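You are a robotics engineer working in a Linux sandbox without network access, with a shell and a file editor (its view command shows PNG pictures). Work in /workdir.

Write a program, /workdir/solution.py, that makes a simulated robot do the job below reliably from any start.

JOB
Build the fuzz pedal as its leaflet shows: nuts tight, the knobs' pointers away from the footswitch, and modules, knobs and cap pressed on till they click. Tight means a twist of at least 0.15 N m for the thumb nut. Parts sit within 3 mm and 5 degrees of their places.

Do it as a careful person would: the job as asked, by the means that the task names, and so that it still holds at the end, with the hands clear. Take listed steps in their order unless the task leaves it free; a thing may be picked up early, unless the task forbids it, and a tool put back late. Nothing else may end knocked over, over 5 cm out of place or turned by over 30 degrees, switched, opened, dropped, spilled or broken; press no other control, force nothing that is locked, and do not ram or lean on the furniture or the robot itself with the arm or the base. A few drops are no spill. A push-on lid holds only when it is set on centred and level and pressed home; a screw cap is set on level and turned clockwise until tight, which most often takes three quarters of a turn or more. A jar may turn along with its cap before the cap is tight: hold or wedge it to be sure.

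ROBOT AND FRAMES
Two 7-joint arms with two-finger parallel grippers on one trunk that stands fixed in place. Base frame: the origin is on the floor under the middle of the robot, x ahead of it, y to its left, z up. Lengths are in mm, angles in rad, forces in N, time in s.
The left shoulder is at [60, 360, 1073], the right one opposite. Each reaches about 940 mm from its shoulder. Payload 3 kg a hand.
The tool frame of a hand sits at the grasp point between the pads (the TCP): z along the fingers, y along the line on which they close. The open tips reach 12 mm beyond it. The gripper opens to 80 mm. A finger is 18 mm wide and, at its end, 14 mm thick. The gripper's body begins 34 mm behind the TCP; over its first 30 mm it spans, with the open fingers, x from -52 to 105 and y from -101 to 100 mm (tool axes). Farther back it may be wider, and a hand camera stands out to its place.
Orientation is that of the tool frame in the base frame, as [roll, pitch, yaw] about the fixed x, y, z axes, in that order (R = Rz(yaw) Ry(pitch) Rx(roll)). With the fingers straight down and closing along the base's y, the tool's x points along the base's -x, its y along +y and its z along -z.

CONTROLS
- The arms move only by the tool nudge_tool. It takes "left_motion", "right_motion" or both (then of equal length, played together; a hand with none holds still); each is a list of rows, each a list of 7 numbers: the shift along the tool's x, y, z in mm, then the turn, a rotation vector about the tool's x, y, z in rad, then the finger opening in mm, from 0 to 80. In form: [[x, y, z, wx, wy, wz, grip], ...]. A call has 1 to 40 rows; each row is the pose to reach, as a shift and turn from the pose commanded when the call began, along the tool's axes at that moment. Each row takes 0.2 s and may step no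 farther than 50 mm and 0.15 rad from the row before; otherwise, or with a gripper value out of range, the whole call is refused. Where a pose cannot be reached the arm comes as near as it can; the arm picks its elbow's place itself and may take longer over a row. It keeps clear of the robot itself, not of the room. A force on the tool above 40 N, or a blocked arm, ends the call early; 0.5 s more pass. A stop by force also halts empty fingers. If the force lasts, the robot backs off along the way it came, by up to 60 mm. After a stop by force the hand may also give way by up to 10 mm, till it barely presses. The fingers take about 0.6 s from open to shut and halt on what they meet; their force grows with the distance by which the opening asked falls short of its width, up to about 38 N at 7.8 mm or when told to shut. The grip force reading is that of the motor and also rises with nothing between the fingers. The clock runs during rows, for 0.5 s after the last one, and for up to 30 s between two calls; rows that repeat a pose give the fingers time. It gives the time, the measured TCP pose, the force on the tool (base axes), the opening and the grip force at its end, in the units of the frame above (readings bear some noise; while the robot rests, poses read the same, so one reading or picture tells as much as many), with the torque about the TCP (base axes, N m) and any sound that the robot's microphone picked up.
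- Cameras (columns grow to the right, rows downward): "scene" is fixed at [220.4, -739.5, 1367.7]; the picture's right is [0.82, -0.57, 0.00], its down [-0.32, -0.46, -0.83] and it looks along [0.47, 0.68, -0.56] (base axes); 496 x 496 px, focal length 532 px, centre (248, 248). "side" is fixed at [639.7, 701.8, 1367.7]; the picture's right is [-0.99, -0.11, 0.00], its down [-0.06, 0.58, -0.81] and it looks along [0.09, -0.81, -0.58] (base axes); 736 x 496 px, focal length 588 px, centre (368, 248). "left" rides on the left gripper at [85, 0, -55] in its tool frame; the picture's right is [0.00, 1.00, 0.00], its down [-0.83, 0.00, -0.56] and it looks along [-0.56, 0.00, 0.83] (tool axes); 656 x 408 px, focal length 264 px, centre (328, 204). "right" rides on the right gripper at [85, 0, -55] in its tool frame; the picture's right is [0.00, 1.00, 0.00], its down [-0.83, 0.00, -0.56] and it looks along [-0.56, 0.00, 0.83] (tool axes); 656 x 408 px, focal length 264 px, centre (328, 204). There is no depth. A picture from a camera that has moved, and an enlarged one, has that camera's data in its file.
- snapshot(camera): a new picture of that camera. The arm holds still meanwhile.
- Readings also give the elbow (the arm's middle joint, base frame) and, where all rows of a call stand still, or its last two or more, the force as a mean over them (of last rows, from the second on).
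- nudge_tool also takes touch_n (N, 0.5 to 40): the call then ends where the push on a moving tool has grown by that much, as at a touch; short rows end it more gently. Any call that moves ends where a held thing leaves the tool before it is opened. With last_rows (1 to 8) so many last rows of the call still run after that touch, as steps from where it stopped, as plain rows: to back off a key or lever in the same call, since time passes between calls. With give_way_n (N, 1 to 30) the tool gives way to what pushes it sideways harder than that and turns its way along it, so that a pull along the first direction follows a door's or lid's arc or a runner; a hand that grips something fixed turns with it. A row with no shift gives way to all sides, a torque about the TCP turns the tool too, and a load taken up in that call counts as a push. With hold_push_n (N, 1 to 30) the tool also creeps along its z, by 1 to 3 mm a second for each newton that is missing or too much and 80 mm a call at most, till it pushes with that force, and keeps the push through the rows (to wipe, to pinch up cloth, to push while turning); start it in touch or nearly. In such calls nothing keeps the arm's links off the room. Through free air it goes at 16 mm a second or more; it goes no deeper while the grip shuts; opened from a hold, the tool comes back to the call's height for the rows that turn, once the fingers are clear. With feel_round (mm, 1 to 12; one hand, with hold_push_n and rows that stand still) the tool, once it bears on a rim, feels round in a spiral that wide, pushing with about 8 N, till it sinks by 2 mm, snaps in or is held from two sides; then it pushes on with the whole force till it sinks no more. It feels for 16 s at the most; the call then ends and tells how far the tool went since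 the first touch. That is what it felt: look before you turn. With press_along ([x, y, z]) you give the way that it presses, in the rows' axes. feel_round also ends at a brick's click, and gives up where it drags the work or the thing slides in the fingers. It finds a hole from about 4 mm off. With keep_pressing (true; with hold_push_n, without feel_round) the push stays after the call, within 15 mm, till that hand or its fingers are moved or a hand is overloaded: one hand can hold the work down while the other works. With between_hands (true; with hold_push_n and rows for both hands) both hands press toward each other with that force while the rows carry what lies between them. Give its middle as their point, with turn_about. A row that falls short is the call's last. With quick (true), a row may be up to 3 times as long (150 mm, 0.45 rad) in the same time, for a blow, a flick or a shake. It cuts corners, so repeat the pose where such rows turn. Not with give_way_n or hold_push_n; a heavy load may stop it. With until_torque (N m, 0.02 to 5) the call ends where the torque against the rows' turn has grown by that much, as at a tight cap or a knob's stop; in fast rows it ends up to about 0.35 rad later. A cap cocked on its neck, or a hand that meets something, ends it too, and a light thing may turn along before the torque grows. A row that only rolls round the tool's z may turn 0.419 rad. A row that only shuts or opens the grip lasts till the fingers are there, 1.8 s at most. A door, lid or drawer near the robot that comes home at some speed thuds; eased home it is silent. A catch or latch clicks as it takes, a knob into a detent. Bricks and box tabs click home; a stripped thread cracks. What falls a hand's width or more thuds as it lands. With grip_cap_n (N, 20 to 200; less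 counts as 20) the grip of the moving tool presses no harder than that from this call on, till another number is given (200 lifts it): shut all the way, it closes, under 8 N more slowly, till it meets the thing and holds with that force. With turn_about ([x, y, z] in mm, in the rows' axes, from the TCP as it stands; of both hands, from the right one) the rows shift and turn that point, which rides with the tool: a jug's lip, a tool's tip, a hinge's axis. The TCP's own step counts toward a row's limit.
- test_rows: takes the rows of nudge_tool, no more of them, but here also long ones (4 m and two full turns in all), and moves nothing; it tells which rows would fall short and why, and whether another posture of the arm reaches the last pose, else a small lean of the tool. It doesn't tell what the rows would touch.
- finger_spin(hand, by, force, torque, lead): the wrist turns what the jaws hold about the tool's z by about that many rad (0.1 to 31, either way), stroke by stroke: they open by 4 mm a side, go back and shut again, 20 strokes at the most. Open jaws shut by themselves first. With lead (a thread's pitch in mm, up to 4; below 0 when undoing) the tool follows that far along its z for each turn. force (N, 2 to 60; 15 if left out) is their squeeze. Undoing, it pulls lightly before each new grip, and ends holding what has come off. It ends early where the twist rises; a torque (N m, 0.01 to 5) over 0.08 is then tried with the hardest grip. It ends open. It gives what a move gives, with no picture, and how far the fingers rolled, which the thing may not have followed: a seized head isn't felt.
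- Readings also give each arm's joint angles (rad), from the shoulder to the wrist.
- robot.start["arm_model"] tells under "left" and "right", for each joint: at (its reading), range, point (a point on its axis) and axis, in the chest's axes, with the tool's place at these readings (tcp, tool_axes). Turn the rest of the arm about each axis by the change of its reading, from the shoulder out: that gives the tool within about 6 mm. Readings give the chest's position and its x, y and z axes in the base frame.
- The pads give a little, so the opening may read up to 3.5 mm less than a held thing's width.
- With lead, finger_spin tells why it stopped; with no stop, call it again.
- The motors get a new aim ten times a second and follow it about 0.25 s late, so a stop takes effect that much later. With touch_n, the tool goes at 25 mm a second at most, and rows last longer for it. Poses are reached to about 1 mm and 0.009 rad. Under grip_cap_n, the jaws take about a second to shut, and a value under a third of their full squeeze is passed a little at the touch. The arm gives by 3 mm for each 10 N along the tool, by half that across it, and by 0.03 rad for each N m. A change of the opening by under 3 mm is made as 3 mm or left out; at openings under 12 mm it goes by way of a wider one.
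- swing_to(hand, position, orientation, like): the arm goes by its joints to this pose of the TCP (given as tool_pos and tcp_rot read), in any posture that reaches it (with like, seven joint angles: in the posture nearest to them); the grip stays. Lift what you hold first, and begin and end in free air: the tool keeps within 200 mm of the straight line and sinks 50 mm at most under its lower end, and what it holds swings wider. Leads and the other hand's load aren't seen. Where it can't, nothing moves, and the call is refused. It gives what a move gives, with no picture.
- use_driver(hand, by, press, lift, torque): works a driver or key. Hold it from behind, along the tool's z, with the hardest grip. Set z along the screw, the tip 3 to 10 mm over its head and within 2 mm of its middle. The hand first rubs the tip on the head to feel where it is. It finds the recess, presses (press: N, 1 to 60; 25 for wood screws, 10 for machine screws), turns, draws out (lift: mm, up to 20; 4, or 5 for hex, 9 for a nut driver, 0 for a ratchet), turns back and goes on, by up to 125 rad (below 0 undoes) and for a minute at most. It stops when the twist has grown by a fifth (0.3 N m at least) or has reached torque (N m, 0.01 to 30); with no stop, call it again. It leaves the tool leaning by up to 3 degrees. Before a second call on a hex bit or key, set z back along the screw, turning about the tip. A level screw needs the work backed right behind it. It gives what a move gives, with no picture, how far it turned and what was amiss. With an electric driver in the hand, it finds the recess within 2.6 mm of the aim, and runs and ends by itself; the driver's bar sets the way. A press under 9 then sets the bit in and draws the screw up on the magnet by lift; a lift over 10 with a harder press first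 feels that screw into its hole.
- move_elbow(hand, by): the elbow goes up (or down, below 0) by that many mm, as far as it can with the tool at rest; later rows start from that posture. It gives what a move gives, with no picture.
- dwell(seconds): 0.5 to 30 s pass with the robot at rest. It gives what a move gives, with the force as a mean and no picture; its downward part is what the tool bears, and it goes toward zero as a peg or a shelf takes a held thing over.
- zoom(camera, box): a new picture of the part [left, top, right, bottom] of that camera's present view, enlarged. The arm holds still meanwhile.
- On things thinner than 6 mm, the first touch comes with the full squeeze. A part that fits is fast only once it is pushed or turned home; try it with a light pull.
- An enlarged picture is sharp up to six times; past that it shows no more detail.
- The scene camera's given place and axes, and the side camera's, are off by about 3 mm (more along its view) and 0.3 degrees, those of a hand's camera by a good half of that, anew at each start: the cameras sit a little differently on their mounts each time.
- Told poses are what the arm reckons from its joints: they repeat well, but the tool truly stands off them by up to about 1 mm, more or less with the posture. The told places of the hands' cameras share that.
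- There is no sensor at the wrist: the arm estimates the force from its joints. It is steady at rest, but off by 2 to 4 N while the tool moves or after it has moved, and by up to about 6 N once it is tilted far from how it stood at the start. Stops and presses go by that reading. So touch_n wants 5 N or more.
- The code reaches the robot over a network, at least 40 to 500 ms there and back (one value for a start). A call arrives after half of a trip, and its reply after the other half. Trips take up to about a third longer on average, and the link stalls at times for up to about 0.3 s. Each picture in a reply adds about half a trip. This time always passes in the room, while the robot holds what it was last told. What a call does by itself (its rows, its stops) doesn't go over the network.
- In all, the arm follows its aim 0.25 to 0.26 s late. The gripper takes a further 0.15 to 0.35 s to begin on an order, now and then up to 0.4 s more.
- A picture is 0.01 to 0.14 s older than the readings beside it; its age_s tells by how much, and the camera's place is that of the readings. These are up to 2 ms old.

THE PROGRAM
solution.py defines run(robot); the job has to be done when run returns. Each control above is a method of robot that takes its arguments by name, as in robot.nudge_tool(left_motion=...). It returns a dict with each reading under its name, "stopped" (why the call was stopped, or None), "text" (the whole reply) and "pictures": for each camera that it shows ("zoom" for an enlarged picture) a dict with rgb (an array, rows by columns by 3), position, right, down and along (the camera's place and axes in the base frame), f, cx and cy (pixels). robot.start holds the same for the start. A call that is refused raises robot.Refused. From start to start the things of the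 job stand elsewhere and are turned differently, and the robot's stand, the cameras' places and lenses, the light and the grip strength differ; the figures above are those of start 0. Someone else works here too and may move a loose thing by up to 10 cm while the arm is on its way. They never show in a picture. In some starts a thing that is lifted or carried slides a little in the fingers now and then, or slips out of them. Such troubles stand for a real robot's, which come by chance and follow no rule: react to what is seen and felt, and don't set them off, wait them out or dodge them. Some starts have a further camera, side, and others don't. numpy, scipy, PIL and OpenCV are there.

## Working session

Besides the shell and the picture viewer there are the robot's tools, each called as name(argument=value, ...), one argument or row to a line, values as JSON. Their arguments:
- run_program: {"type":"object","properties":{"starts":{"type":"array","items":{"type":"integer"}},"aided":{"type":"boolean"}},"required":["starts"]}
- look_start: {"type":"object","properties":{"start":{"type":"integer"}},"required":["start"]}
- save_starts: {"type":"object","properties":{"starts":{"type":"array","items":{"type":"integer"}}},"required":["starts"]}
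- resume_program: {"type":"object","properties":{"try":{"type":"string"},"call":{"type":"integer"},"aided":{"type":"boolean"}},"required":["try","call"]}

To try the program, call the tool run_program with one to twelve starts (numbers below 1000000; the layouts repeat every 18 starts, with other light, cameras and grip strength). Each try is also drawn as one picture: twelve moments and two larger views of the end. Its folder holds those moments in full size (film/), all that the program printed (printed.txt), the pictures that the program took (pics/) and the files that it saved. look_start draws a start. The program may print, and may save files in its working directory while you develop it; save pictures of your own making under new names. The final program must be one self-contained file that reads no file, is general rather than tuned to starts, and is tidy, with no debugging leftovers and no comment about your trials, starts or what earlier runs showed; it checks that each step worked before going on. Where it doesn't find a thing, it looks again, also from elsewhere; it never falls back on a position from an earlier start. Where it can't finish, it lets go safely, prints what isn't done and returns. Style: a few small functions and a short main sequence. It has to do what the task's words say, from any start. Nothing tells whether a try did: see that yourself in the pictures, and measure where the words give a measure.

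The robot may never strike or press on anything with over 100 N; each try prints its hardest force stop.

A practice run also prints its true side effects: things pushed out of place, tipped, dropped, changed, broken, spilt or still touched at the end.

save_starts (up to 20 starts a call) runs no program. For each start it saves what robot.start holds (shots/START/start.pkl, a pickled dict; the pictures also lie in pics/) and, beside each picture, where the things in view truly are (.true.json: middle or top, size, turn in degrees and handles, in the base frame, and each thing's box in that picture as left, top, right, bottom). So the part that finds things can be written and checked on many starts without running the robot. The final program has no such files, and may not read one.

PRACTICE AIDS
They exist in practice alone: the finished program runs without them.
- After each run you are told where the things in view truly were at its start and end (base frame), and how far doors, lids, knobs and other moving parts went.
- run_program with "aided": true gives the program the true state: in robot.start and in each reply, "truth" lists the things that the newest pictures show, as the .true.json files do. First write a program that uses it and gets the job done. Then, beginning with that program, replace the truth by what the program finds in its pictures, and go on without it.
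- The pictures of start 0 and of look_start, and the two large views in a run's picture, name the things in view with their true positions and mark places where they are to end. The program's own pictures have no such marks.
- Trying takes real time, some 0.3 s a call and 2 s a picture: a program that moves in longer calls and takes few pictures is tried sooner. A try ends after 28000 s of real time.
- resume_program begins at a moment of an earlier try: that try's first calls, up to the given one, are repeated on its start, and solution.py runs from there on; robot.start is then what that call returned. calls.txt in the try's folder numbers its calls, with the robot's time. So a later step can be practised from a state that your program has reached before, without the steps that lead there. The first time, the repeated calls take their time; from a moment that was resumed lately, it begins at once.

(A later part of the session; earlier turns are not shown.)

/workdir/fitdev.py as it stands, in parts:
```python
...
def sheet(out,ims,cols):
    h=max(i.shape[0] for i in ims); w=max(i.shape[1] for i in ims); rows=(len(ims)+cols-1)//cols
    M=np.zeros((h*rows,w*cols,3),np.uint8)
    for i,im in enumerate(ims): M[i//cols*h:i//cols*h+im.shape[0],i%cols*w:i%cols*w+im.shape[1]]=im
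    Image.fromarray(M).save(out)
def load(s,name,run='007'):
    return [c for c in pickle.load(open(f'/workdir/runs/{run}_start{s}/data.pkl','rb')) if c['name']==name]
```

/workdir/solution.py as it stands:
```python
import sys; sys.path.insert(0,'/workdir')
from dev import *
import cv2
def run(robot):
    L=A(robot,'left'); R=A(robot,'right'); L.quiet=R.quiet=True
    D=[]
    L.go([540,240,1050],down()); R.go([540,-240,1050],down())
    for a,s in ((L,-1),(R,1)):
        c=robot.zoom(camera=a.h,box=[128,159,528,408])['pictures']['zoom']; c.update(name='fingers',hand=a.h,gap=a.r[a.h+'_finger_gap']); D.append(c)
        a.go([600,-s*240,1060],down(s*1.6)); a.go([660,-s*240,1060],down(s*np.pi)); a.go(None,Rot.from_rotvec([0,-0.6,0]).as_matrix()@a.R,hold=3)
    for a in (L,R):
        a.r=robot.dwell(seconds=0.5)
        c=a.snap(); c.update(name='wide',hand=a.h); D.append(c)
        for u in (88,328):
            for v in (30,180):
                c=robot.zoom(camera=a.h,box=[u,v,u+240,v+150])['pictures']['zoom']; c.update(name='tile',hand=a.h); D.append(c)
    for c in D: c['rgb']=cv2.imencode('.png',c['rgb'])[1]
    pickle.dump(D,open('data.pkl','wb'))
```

```bash
cd /workdir && cat src/a_geom.py src/b_parts.py src/c_view.py src/d_arm.py
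```

```text
import cv2
import numpy as np
from scipy import ndimage
from scipy.spatial.transform import Rotation

UP = np.array([0.0, 0.0, 1.0])


# ---------------------------------------------------------------- poses

def unit(v):
    return v / (np.linalg.norm(v, axis=-1, keepdims=True) + 1e-12)


def frame(place=(0, 0, 0), turn=(0, 0, 0)):
    """4 x 4 pose from a position and a rotation vector."""
    pose = np.eye(4)
    pose[:3, :3] = Rotation.from_rotvec(turn).as_matrix()
    pose[:3, 3] = place
    return pose


def level(place, yaw=0.0):
    return frame(place, yaw * UP)


def apply(pose, points):
    return np.asarray(points, float) @ pose[:3, :3].T + pose[:3, 3]


def inverse(pose):
    return np.linalg.inv(pose)


def turn_of(pose):
    return Rotation.from_matrix(pose[:3, :3]).as_rotvec()


def yaw_of(pose):
    return np.arctan2(pose[1, 0] - pose[0, 1], pose[0, 0] + pose[1, 1])


def lean_of(pose):
    return np.arccos(np.clip(pose[2, 2], -1, 1))


def shifted(pose, by):
    return frame(by) @ pose


def turned(pose, turn):
    """The pose turned about its own origin by a rotation vector in base axes."""
    result = frame(turn=turn) @ pose
    result[:3, 3] = pose[:3, 3]
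    return result


# ---------------------------------------------------------------- shapes

class Solid:
    """Convex body between two rings of corners, with points sampled along its edges."""

    def __init__(self, low, high, colour, rounding=0.0, smooth=False, flat=False):
        low, high = np.array(low, float), np.array(high, float)
        self.low, self.high, self.colour, self.flat = low, high, colour, flat
        self.corners = np.vstack([low, high])
        ahead = np.roll(np.arange(len(low)), -1)
        sides = unit(np.cross(low[ahead] - low, high - low))
        self.normals = np.vstack([sides, UP, -UP])
        self.reach = (self.normals @ self.corners.T).max(axis=1)
        step = np.clip(np.ptp(self.corners, axis=0).max() / 24, 0.8, 3.0)
        self.edges = []
        for i, j in enumerate(ahead):
            if flat:
                self.sample(high[i], high[j], UP, UP, 0.0, True, step)
                continue
            self.sample(high[i], high[j], sides[i], UP, rounding, True, step)
            self.sample(low[i], low[j], sides[i], -UP, rounding, True, step)
            self.sample(low[j], high[j], sides[i], sides[j], rounding * (not smooth), not smooth, step)

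    def sample(self, start, end, face, other, rounding, crease, step):
        length = np.linalg.norm(end - start)
        count = max(1, round(length / step))
        inset = rounding * (face + other) / (1 + face @ other)
        for share in (np.arange(count) + 0.5) / count:
            point = start + share * (end - start) - inset
            self.edges.append([*point, *(end - start) / length, *face, *other, rounding, crease])

    def blocks(self, points, eye):
        """Which of the points this body hides from the eye."""
        room = self.reach - 0.1 - points @ self.normals.T
        rate = (eye - points) @ self.normals.T
        share = room / np.where(np.abs(rate) < 1e-9, 1e-9, rate)
        enter = np.where(rate < 0, share, 0).max(axis=1)
        return np.maximum(enter, 0) < np.where(rate >= 0, share, 1).min(axis=1)


def box(x, y, z, colour, rounding=0.0, flat=False):
    """Box between the limits x, y and z; flat makes it a mere marking at its top."""
    (x0, x1), (y0, y1) = sorted(x), sorted(y)
    ring = [(x0, y0), (x1, y0), (x1, y1), (x0, y1)]
    return Solid([(*c, z[0]) for c in ring], [(*c, z[1]) for c in ring], colour, rounding, flat=flat)


def rod(x, y, radius, z, colour, rounding=0.0, sides=24, top=None, flat=False):
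    """Upright cylinder or, with another radius at its top, a cone."""
    angles = (np.arange(sides) + 0.5) * 2 * np.pi / sides
    rings = [[(x + r * np.cos(a), y + r * np.sin(a), height) for a in angles]
             for r, height in ((radius, z[0]), (top or radius, z[1]))]
    return Solid(*rings, colour, rounding, smooth=sides > 12, flat=flat)


def hole(x, y, radius, z):
    return rod(x, y, radius, (z - 0.01, z), None, flat=True)


class Shape:
    """A rigid thing made of solids."""

    def __init__(self, solids):
        self.solids = solids
        self.bodies = [solid for solid in solids if not solid.flat]
        self.edges = np.vstack([solid.edges for solid in solids])
        self.owner = np.concatenate([[i] * len(solid.edges) for i, solid in enumerate(solids)])
        self.corners = np.vstack([solid.corners for solid in solids])
        self.middle = (self.corners.min(axis=0) + self.corners.max(axis=0)) / 2
        self.radius = np.linalg.norm(self.corners - self.middle, axis=1).max()

    def hides(self, pose, points, eye):
        back = inverse(pose)
        points, eye = apply(back, points), apply(back, eye)
        hidden = np.zeros(len(points), bool)
        for solid in self.bodies:
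            hidden |= solid.blocks(points, eye)
        return hidden

    def contours(self, pose, eye):
        """Edge points seen from the eye, their directions, and which of them are outlines."""
        eye = apply(inverse(pose), eye)
        point, along, face, other = (self.edges[:, i:i + 3] for i in (0, 3, 6, 9))
        rounding, crease = self.edges[:, 12:13], self.edges[:, 13] > 0
        view = unit(eye - point)
        facing = [(side * view).sum(axis=1) > 0 for side in (face, other)]
        outline = facing[0] != facing[1]
        across = unit(np.cross(along, view))
        across *= np.sign((across * (face + other)).sum(axis=1, keepdims=True))
        point = point + rounding * np.where(outline[:, None], across, unit(face + other))
        index = np.flatnonzero(outline | (facing[0] & crease))
        for i, solid in enumerate(self.solids):
            if not solid.flat:
                index = index[~solid.blocks(point[index], eye) | (self.owner[index] == i)]
        sharp = outline | (rounding[:, 0] == 0)
        return point[index], along[index], sharp[index], index


# ---------------------------------------------------------------- the kit
# Every part has its origin in the middle of its underside, z up. In the pedal, x runs from
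# the footswitch to the knobs and y to the left.

STUDS = [(2.0, 60.5), (2.0, -60.5)]
SHAFTS = [(40.0, 42.0), (40.0, 0.0), (40.0, -42.0)]
SWITCH = (-37.0, 0.0)
SOCKETS = {"red": (16.0, 21.0), "yellow": (16.0, -21.0)}


def case_solids():
    solids = [box((-58, 58), (-70, 70), (0.5, 6), None), rod(*SWITCH, 4, (6, 12), None)]
    for side in (-1, 1):
        solids += [box((-60, 60), (side * 69.3, side * 72.5), (0, 39), "orange", 0.8),
                   box((side * 56.8, side * 60), (-72.5, 72.5), (0, 39), "orange", 0.8),
                   rod(16, side * 44, 4, (6, 12), None), rod(16, side * 44, 1.5, (12, 19), None),
                   rod(48, side * 44, 4, (6, 12), None),
                   box((-29.7 + side * 24.5, -29.7 + side * 26.5), (22, 54), (6, 14), None)]
        solids += [box((x, x + 10), (38 + side * 14, 38 + side * 16), (6, 14), None) for x in (-54.2, -15.2)]
    for stud in STUDS:
        solids += [rod(*stud, 6, (6, 39), None), rod(*stud, 2.55, (39, 54.4), None),
                   rod(*stud, 2.55, (54.4, 55.9), None, top=1.55)]
    return solids


def board_solids():
    solids = [box((4.1, 53.8), (-51.8, 51.8), (0, 1.8), "green"), box((-50.8, 4.1), (-13.9, 13.9), (0, 1.8), "green"),
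              box((-46, -28), (-9, 9), (1.8, 21.3), "blue", 0.5), rod(*SWITCH, 6, (21.3, 33.6), None),
              rod(*SWITCH, 3.5, (33.6, 42), None), rod(*SWITCH, 3.5, (42, 44), None, top=2.7),
              hole(16, 44, 2.2, 1.8), hole(16, -44, 2.2, 1.8)]
    for shaft in SHAFTS:
        solids += [rod(*shaft, 8.1, (1.8, 12.8), None), rod(*shaft, 3.85, (12.8, 32.3), None),
                   rod(*shaft, 2.85, (32.3, 42), None), rod(*shaft, 2.85, (42, 44), None, top=2.25)]
    for colour, (x, y) in SOCKETS.items():
        for side in (-1, 1):
            solids += [box((x + side * 6.3, x + side * 8.4), (y - 10.45, y + 10.45), (1.8, 6.7), colour),
                       box((x - 6.3, x + 6.3), (y + side * 8.35, y + side * 10.45), (1.8, 6.7), colour)]
    return solids


def lid_solids():
    return [box((-60, 60), (-72.5, 72.5), (0, 3), "orange"), box((-3, 7), (-20, 20), (3, 21.5), None, 1.5),
            hole(*SWITCH, 7.25, 3), *(hole(*shaft, 5.2, 3) for shaft in SHAFTS),
            *(hole(*stud, 2.95, 3) for stud in STUDS)]


SHAPES = {
    "case": Shape(case_solids()),
    "board": Shape(board_solids()),
    "lid": Shape(lid_solids()),
    "battery": Shape([box((-24, 8), (-13.2, 13.2), (0, 17.1), "blue", 1.4),
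                      box((8, 21.4), (-13.2, 13.2), (0, 17.1), "pale", 1.4)]),
    "red": Shape([box((-6.05, 6.05), (-8, 8), (0, 19), "red", 1.2)]),
    "yellow": Shape([box((-6.05, 6.05), (-8, 8), (0, 19), "yellow", 1.2)]),
    "nut": Shape([rod(0, 0, 12.55, (4, 13), "yellow", sides=12), rod(0, 0, 5, (0, 4), None), hole(0, 0, 2.8, 13)]),
    "knob": Shape([rod(0, 0, 9.4, (0, 16.5), "dark", 1.1),
                   box((0.9, 8.9), (-0.85, 0.85), (16.5, 16.6), "pale", flat=True)]),
    "cap": Shape([rod(0, 0, 12.05, (0, 13.2), "grey", 1.0)]),
}


# ---------------------------------------------------------------- pictures

class View:
    """A picture with its camera's pose and whatever stands in front of it."""

    def __init__(self, picture, pose, screens=()):
        self.rgb, self.pose, self.screens = picture["rgb"], pose, list(screens)
        self.f, self.centre = picture["f"], np.array([picture["cx"], picture["cy"]]) - 0.5
        self.eye = pose[:3, 3]
        self.size = np.array(self.rgb.shape[1::-1])
        red, green, blue = cv2.split(np.log(self.rgb.astype(np.float32) + 20))
        tones = cv2.merge([(red + green + blue) * 0.2, red - green, (red + green) / 2 - blue])
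        self.tones = cv2.GaussianBlur(tones, (0, 0), 0.8)

    def project(self, points):
        local = (points - self.eye) @ self.pose[:3, :3]
        return self.centre + self.f * local[..., :2] / np.maximum(local[..., 2:], 1.0)

    def scale(self, point):
        """Pixels per millimetre at a point."""
        return self.f / max((point - self.eye) @ self.pose[:3, 2], 1.0)

    def ground(self, pixels, height):
        """Where the rays through pixels meet the level plane at a height."""
        slope = (np.asarray(pixels, float) - self.centre) / self.f
        rays = slope @ self.pose[:3, :2].T + self.pose[:3, 2]
        return self.eye + rays * (height - self.eye[2]) / np.minimum(rays[..., 2:], -1e-3)

    def shows(self, points, margin=3):
        pixels = self.project(points)
        seen = ((pixels > margin) & (pixels < self.size - 1 - margin)).all(axis=1)
        for shape, pose in self.screens:
            seen[seen] = ~shape.hides(pose, points[seen], self.eye)
        return seen

    def contours(self, shape, pose):
        """Visible edge points of a shape in its own frame, their pixels and the normals there."""
        point, along, sharp, index = shape.contours(pose, self.eye)
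        seen = self.shows(apply(pose, point))
        point, along, sharp, index = point[seen], along[seen], sharp[seen], index[seen]
        pixels = self.project(apply(pose, point))
        tangent = unit(self.project(apply(pose, point + 0.1 * along)) - pixels)
        return point, pixels, tangent[:, ::-1] * (1, -1), sharp, index

    def edge_offsets(self, pixels, normals, reach):
        """For each pixel, how far along its normal the likeliest edge lies, and its contrast."""
        steps = np.arange(-np.ceil(reach) - 2, np.ceil(reach) + 2.1, 0.5)
        profile = 0
        for aside in (-1.5, 0.0, 1.5):
            middle = pixels + aside * normals[:, ::-1] * (1, -1)
            grid = (middle[:, None] + steps[:, None] * normals[:, None]).astype(np.float32)
            profile += cv2.remap(self.tones, grid, None, cv2.INTER_LINEAR, borderMode=cv2.BORDER_REPLICATE) / 3
        slope = np.linalg.norm(profile[:, 4:] - profile[:, :-4], axis=2)
        before, at, after, steps = slope[:, :-2], slope[:, 1:-1], slope[:, 2:], steps[3:-3]
        merit = np.sqrt(at) * (at >= before) * (at > after) * np.exp(-(steps / reach) ** 2)
        rows, best = np.arange(len(pixels)), merit.argmax(axis=1)
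        before, at, after = before[rows, best], at[rows, best], after[rows, best]
        fraction = np.clip((after - before) / (4 * at - 2 * before - 2 * after + 1e-9), -1, 1)
        return steps[best] + 0.5 * fraction, at * (merit[rows, best] > 0)


# ---------------------------------------------------------------- the hands

DOWN = frame(turn=(0, np.pi, 0))
MOUNT = frame((85, 0, -55), (0, -np.radians(34.25), 0)) @ level((0, 0, 0), np.pi / 2)
FINGER_LINES = np.array([
    [[9, -14.2, 9.3], [9, -9.4, 9.3]]])


def hand_pose(place, yaw=0.0, tilt=(0, 0, 0)):
    """Fingers down, turned by yaw and then tilted by a rotation vector."""
    return frame(place, tilt) @ level((0, 0, 0), yaw) @ DOWN


def picture_pose(picture):
    axes = np.array([picture[name] for name in ("right", "down", "along")]).T
    return frame(picture["position"], Rotation.from_matrix(axes).as_rotvec())
```

```bash
cd /workdir && cat fitdev.py fing2.py mont.py; cat dims2.py | head -120
```

```text
import pickle, sys
from PIL import Image
exec(open('/workdir/src/a_geom.py').read()); exec(open('/workdir/src/c_view.py').read())
np.set_printoptions(precision=2, suppress=True, linewidth=170)
_a=np.radians(34.25)
MOUNT=np.eye(4); MOUNT[:3,:3]=np.array([[0,1,0],[-np.cos(_a),0,-np.sin(_a)],[-np.sin(_a),0,np.cos(_a)]]).T; MOUNT[:3,3]=[85,0,-55]
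def campose(c):
    T=np.eye(4); T[:3,:3]=Rotation.from_matrix(np.array([c['right'],c['down'],c['along']]).T).as_matrix(); T[:3,3]=c['position']; return T
def draw(view,items,k=1.5):
    im=cv2.resize(view.rgb,None,fx=k,fy=k,interpolation=cv2.INTER_CUBIC)
    for shape,pose in items:
        _,px,n,sharp,_=view.contours(shape,pose)
        for p,s in zip(px,sharp):
            cv2.circle(im,tuple(int(round(x)) for x in ((p+0.5)*k-0.5)*16),16,(0,255,255) if s else (255,0,255),-1,cv2.LINE_AA,4)
    return im
def sheet(out,ims,cols):
    h=max(i.shape[0] for i in ims); w=max(i.shape[1] for i in ims); rows=(len(ims)+cols-1)//cols
    M=np.zeros((h*rows,w*cols,3),np.uint8)
    for i,im in enumerate(ims): M[i//cols*h:i//cols*h+im.shape[0],i%cols*w:i%cols*w+im.shape[1]]=im
    Image.fromarray(M).save(out)
def load(s,name,run='007'):
    return [c for c in pickle.load(open(f'/workdir/runs/{run}_start{s}/data.pkl','rb')) if c['name']==name]
exec(open('/workdir/fitdev.py').read())
c=load(0,'fingers')[4]; v=View(c,MOUNT.copy())
def bp(x,y,X):
    px=np.array([(x-853)/1.3,(y-530)/1.3]); s=(px-v.centre)/v.f; d=MOUNT[:3,:2]@s+MOUNT[:3,2]; p=v.eye+d*(X-v.eye[0])/d[0]; p[1]-=np.sign(p[1])*15; return p
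# tip outer, tip inner, step inner, step outer, shoulder, upper outer, pad corner near, pad corner far
Q=np.array([[bp(1044,678,9),bp(1083,678,9),bp(1060,790,9),bp(1012,790,9),bp(996,792,9),bp(900,891,10),bp(1055,792,9),bp(1087,875,-9)],
            [bp(1513,680,9),bp(1473,679,9),bp(1497,791,9),bp(1546,791,9),bp(1561,793,9),bp(1656,888,10),bp(1503,792,9),bp(1469,874,-9)]])
print(Q); Q0=Q.copy()
SEG=[(0,1),(1,2),(3,0),(4,5),(6,7)]
pics=[]
for s in (0,6,7):
    for c in load(s,'fingers')[::3]: pics.append(((s,c['hand']),View(c,MOUNT.copy()),c['gap']))
for s in range(18):
    d=pickle.load(open(f'shots/{s}/start.pkl','rb'))
    for h in ('left','right'): pics.append(((s,h),View(d['pictures'][h],MOUNT.copy()),d[h+'_finger_gap']))
keys=sorted({p[0] for p in pics}); M={k:np.zeros(6) for k in keys}
def points(Q,gap):
    P=[];T=[]
    for f in (0,1):
        for a,b in SEG:
            n=4 if a==0 else 8
            for t in np.linspace(.2,.8,n): P.append(Q[f,a]*(1-t)+Q[f,b]*t+[0,(2*f-1)*gap/2,0]); T.append(unit(Q[f,b]-Q[f,a]))
    return np.array(P),np.array(T)
for it,reach in enumerate((3,3,2,1.5,1,1,.7,.7,.5,.5,.5)):
    N=48+6*len(keys); H=np.zeros((N,N)); g=np.zeros(N); rs=[]
    for k,v,gap in pics:
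        v.pose=MOUNT@frame(M[k][:3],M[k][3:]); v.eye=v.pose[:3,3]
        P,T=points(Q,gap); px=v.project(P); n=unit(v.project(P+.1*T)-px)[:,::-1]*(1,-1); sc=v.scale(np.zeros(3))
        off,con=v.edge_offsets(px,n,max(2,reach*sc)); off/=sc
        w=np.clip(con/.2,0,1)*v.shows(P)/(1+(off/(reach*.3))**2)/0.15; rs.append(np.median(np.abs(off)))
        d=lambda W:((v.project(W)-px)*n).sum(1)/sc
        J=np.zeros((len(P),N)); i0=48+6*keys.index(k)
        for i,e in enumerate([1e-2]*3+[1e-4]*3): J[:,i0+i]=-d(apply(v.pose@frame(*np.split(np.eye(6)[i]*e,2))@inverse(v.pose),P))/e
        if it>=2:
          for i in range(48): J[:,i]=d(points(Q+np.eye(48)[i].reshape(2,8,3)*.01,gap)[0])/.01
        A=J*w[:,None]; H+=A.T@A; g+=A.T@(off*w)
    s=np.r_[[0.02,1.5,1.5]*16,([.9]*3+[.002]*3)*len(keys)]; cur=np.r_[(Q-Q0).ravel(),np.concatenate([M[k] for k in keys])]
    x=np.linalg.solve(H+np.diag(1/s**2),g-cur/s**2); Q=Q+x[:48].reshape(2,8,3)
    for i,k in enumerate(keys): M[k]+=x[48+6*i:54+6*i]
    print(it,np.mean(rs).round(3),np.max(rs).round(3))
print(Q); A=np.array(list(M.values())); print('mean',A.mean(0)*[1,1,1,1e3,1e3,1e3],'sd',A.std(0)*[1,1,1,1e3,1e3,1e3])
m0=pickle.load(open('dims.pkl','rb'))[0]
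for k in m0: print(k,M[k]*[1,1,1,1e3,1e3,1e3],m0[k]*[1,1,1,1e3,1e3,1e3])
pickle.dump((Q,M),open('fing.pkl','wb'))
import sys
from PIL import Image
def mont(out,files,cols,scale=1.0):
    ims=[Image.open(f).convert('RGB') for f in files]
    if scale!=1: ims=[i.resize((int(i.width*scale),int(i.height*scale)),Image.LANCZOS) for i in ims]
    w=max(i.width for i in ims); h=max(i.height for i in ims)
    rows=(len(ims)+cols-1)//cols
    M=Image.new('RGB',(w*cols,h*rows))
    for i,im in enumerate(ims): M.paste(im,((i%cols)*w,(i//cols)*h))
    M.save(out)
if __name__=='__main__':
    mont(sys.argv[1],sys.argv[4:],int(sys.argv[2]),float(sys.argv[3]))
exec(open('/workdir/dims.py').read().split("if __name__")[0])
r=np.radians
PC.update(sx=2,sy=60.5,px=16,py=44,by=44,hy=38,F=4,pr=5.8,H=39)
PB.update(x0=-67,fx=-53,fh=21.4,fs=3.5,br=3.85,sr=2.9,dh=12.8,hr=2.2,mx=0,ma=6.3,mb=8.3,mh=6.6)
PL.update(gx=2,fx=-37,fr=7.25,px=40,pr=5.2,sx=2,sy=60.5,gh=21,r=1.5)
PT.update(L2=22,c=8.5,r=1); PM.update(r=1.2); PK.update(h=16.3,r=1,w=0.85); PN.update(h=9,b=2.8)
models=dict(case=(case,PC),board=(board,PB),lid=(lid,PL),battery=(battery,PT),module=(module,PM),knob=(knob,PK),nut=(nut,PN),cap=(cap,PP))
objs=[]
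def add(m,s,n,xy,yaw,z=748):
    pics=load(s,n); objs.append(dict(model=m,pose=level([*xy,z],r(yaw)),pics=pics,key=(s,pics[0]['hand'])))
add('board',6,'board',(624,297.7),-104.6); add('lid',7,'lid',(639.3,94.6),-83.3,746)
for s,xy,y in ((0,(709.8,253),131),(6,(759,325),164),(7,(749,367),-31)): add('battery',s,'battery',xy,y+90)
add('module',0,'red',(639,119),-80); add('module',0,'yellow',(718,-165),115); add('module',7,'yellow',(678,-1.2),53,746)
add('knob',0,'knob',(632.3,-172.5),-54+90); add('knob',6,'knob',(616,-46.3),-179+90); add('knob',7,'knob',(718,-2.4),127+90,746)
add('nut',0,'nut',(608.6,-65.6),-122+15,752); add('nut',6,'nut',(644,-197.5),175+15,752); add('nut',7,'nut',(616,-110),166+15,750)
add('cap',0,'cap',(620.7,-2.7),0); add('cap',6,'cap',(784,-154),0); add('cap',7,'cap',(631,-33.3),0,746)
fixed={('battery','L'),('board','py'),('lid','py'),('lid','X'),('lid','Y'),('module','b'),('module','a'),('case','X'),('case','Y')}
mounts=bundle(models,objs,fixed=fixed,reaches=(2.5,2,1.5,1,1,0.7,0.5,0.5),free_from=4)
add('case',0,'case',(807,-115.5),0,747)
mounts=bundle(models,objs,fixed=fixed,reaches=(1.5,1,1,1,0.7,0.7,0.5,0.5,0.4),free_from=2,mounts=mounts)
pickle.dump((mounts,{m:v[1] for m,v in models.items()}),open('dims.pkl','wb'))
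def show(i,j): o=objs[i]; b,p=models[o['model']]; return draw(o['views'][j],[(b(p),o['pose'])],1.3)
sheet('v/a.png',[show(-1,1),show(-1,2)]+[cv2.resize(c['rgb'],None,fx=1.3,fy=1.3) for c in load(0,'fingers')[3:5]],2)
```

```bash
cd /workdir && python3 -c "
exec(open('fitdev.py').read())
D=pickle.load(open('runs/008_start26/data.pkl','rb'))
for c in D: c['rgb']=cv2.imdecode(c['rgb'],1); print(c['name'],c['hand'],c['f'],c['cx'],c['cy'],c['position'],c['along'])
sheet('v/a.png',[c['rgb'] for c in D],3)
"; ls runs/008_start26 runs/008_start26/*| head -60; cat runs/008_start26/calls.txt
```

```text
fingers left 432.5 328.0 73.7 [ 455.3  240.5 1104.8] [ 0.56 -0.   -0.83]
fingers right 432.5 328.0 73.7 [ 454.4 -240.5 1104.6] [ 0.56 -0.   -0.83]
wide left 263.9 328.0 204.0 [ 700.   239.8 1153.9] [ 0.  0. -1.]
tile left 717.9 654.4 473.3 [ 700.   239.8 1153.9] [ 0.  0. -1.]
tile left 717.9 654.4 65.3 [ 700.   239.8 1153.9] [ 0.  0. -1.]
tile left 717.9 1.6 473.3 [ 700.   239.8 1153.9] [ 0.  0. -1.]
tile left 717.9 1.6 65.3 [ 700.   239.8 1153.9] [ 0.  0. -1.]
wide right 263.9 328.0 204.0 [ 699.2 -240.3 1152.6] [-0. -0. -1.]
tile right 717.9 654.4 473.3 [ 699.2 -240.3 1152.6] [-0. -0. -1.]
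tile right 717.9 654.4 65.3 [ 699.2 -240.4 1152.6] [-0. -0. -1.]
tile right 717.9 1.6 473.3 [ 699.2 -240.3 1152.6] [-0. -0. -1.]
tile right 717.9 1.6 65.3 [ 699.2 -240.3 1152.6] [-0. -0. -1.]
runs/008_start26/calls.txt
runs/008_start26/data.pkl
runs/008_start26/film.png
runs/008_start26/printed.txt
runs/008_start26/solution.py

runs/008_start26:
calls.txt
data.pkl
film
film.png
pics
printed.txt
solution.py

runs/008_start26/film:
00_0s.png
01_0s.png
02_6s.png
03_6s.png
04_11s.png
05_11s.png
06_17s.png
07_17s.png
08_23s.png
09_23s.png
10_24s.png
11_24s.png

runs/008_start26/pics:
000_left.json
000_left.png
000_right.json
000_right.png
000_scene.json
000_scene.png
000_side.json
000_side.png
003_zoom.json
003_zoom.png
009_zoom.json
009_zoom.png
015_left.json
015_left.png
016_zoom.json
016_zoom.png
017_zoom.json
017_zoom.png
018_zoom.json
018_zoom.png
019_zoom.json
019_zoom.png
022_right.json
022_right.png
023_zoom.json
023_zoom.png
024_zoom.json
024_zoom.png
025_zoom.json
025_zoom.png
1 1.2 s nudge_tool
2 2.2 s nudge_tool
3 2.4 s zoom
4 5.6 s nudge_tool
5 8.7 s nudge_tool
6 10.9 s nudge_tool
7 11.0 s zoom
8 14.3 s nudge_tool
9 17.3 s nudge_tool
10 19.5 s nudge_tool
11 20.6 s dwell
12 20.9 s snapshot
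13 21.0 s zoom
14 21.2 s zoom
15 21.4 s zoom
16 21.6 s zoom
17 22.8 s dwell
18 22.9 s snapshot
19 23.1 s zoom
20 23.3 s zoom
21 23.5 s zoom
22 23.7 s zoom
```

View /workdir/v/a.png

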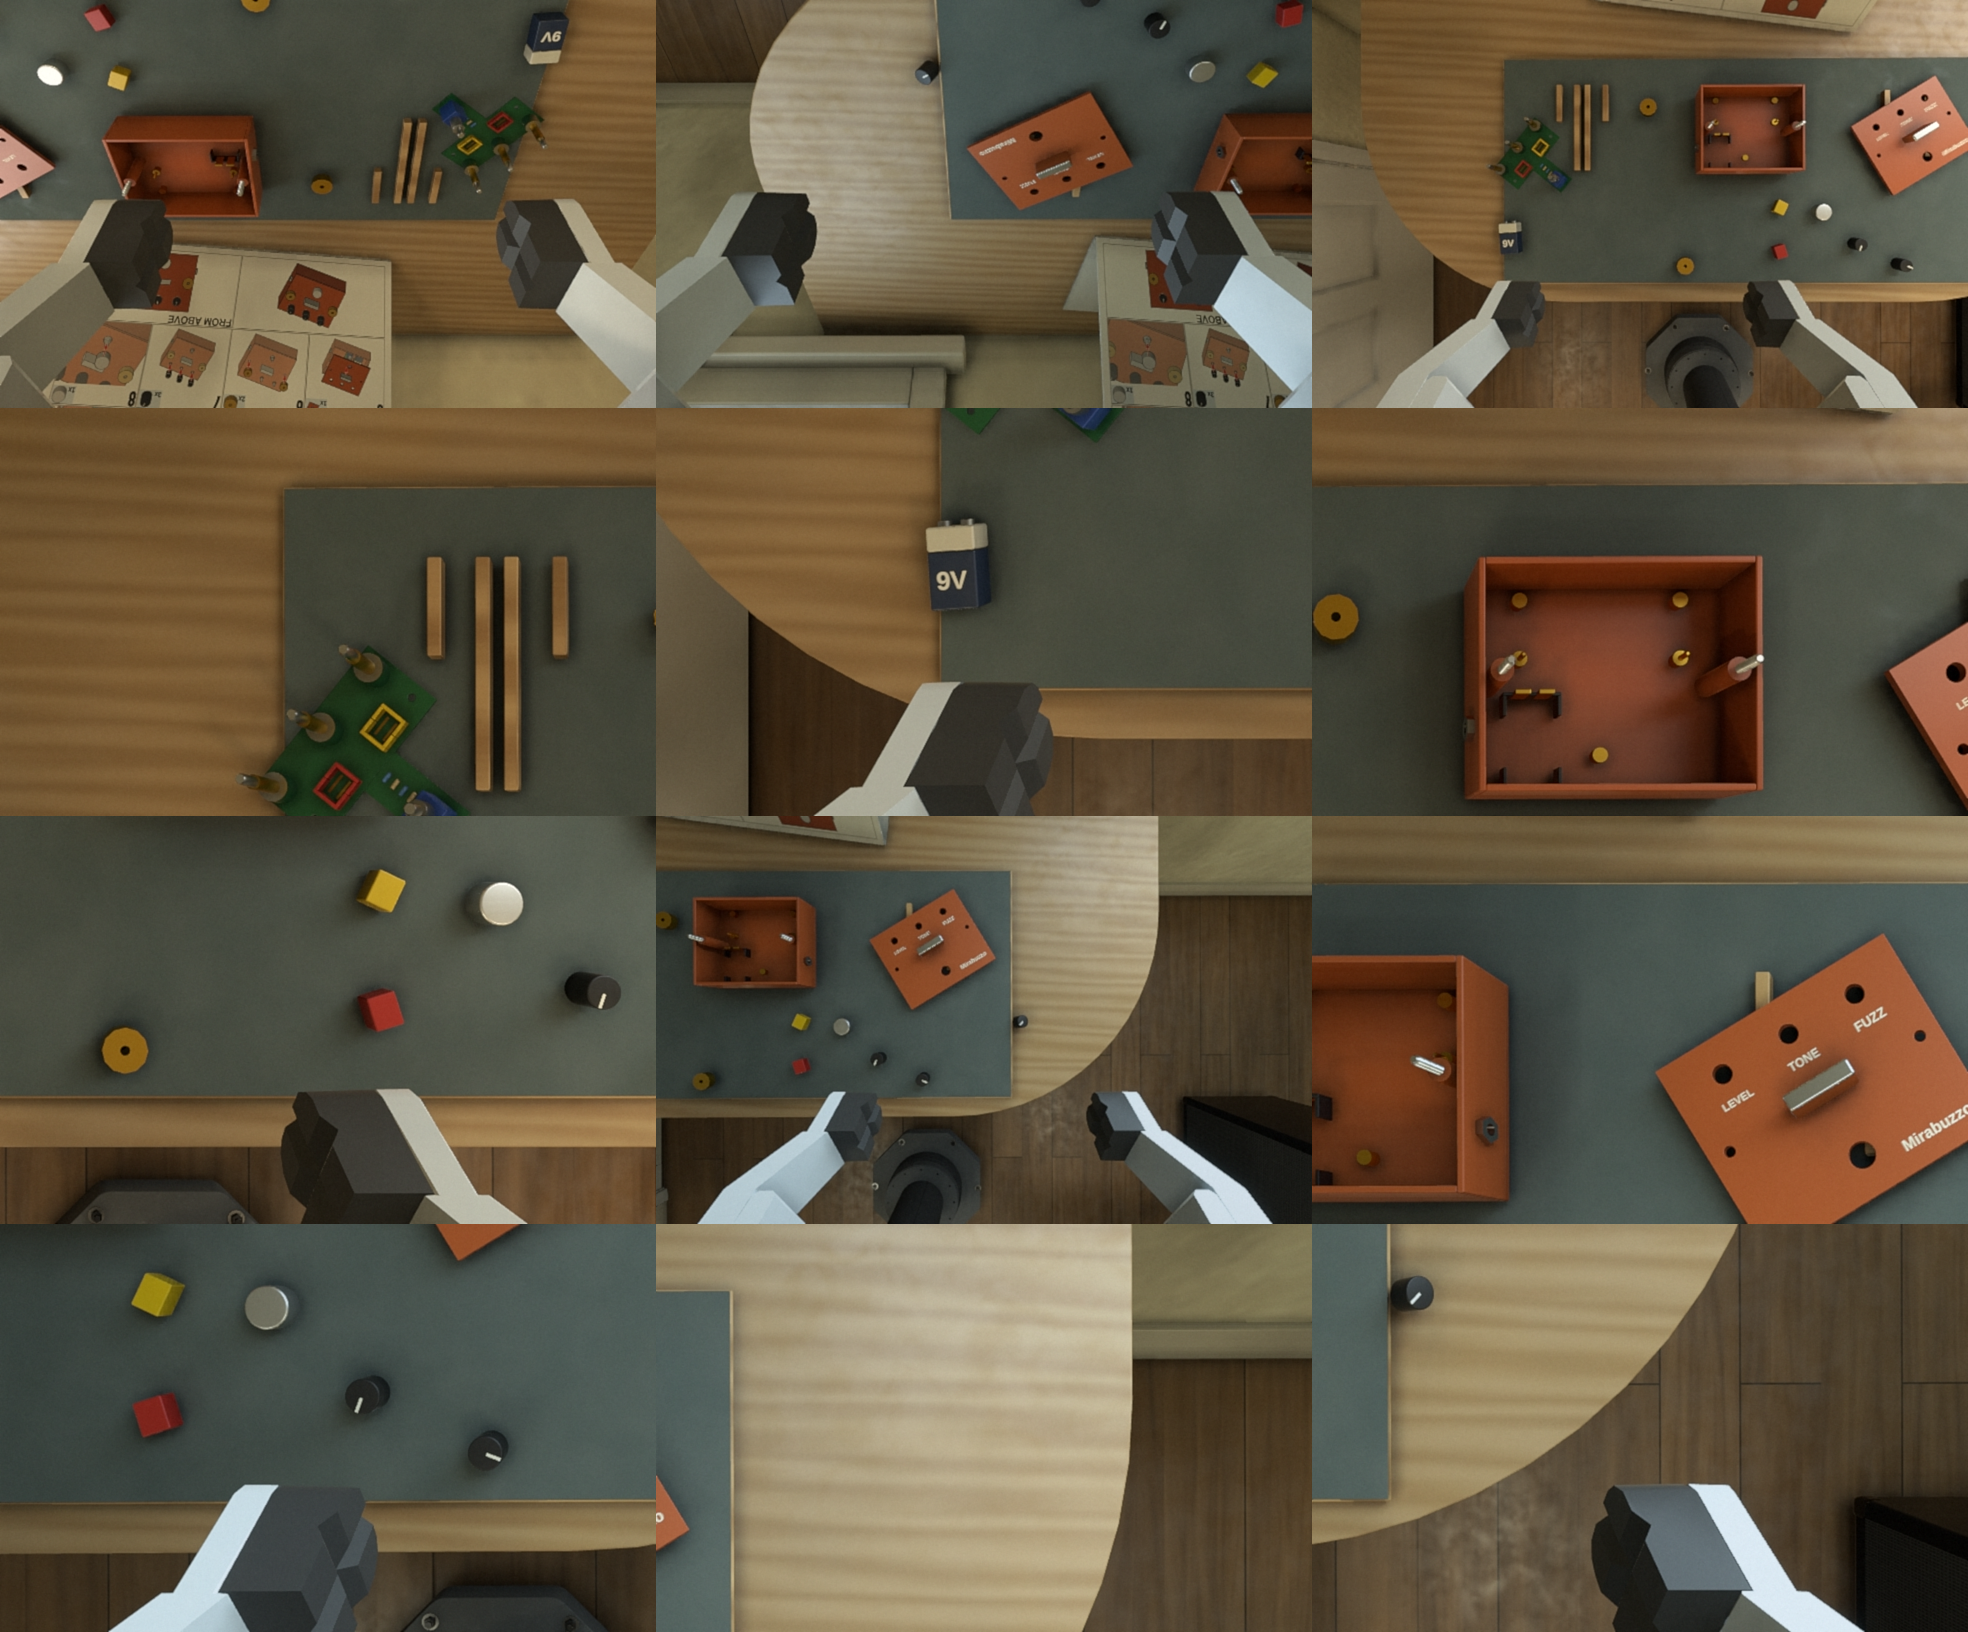

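```bash
cd /workdir && sed -i 's/a.go(\[660,-s\*240,1060\]/a.go([640,-s*240,1060]/' solution.py && cp solution.py collect.py && grep -n 640 solution.py
```

```text
10:        a.go([600,-s*240,1060],down(s*1.6)); a.go([640,-s*240,1060],down(s*np.pi)); a.go(None,Rot.from_rotvec([0,-0.6,0]).as_matrix()@a.R,hold=3)
```

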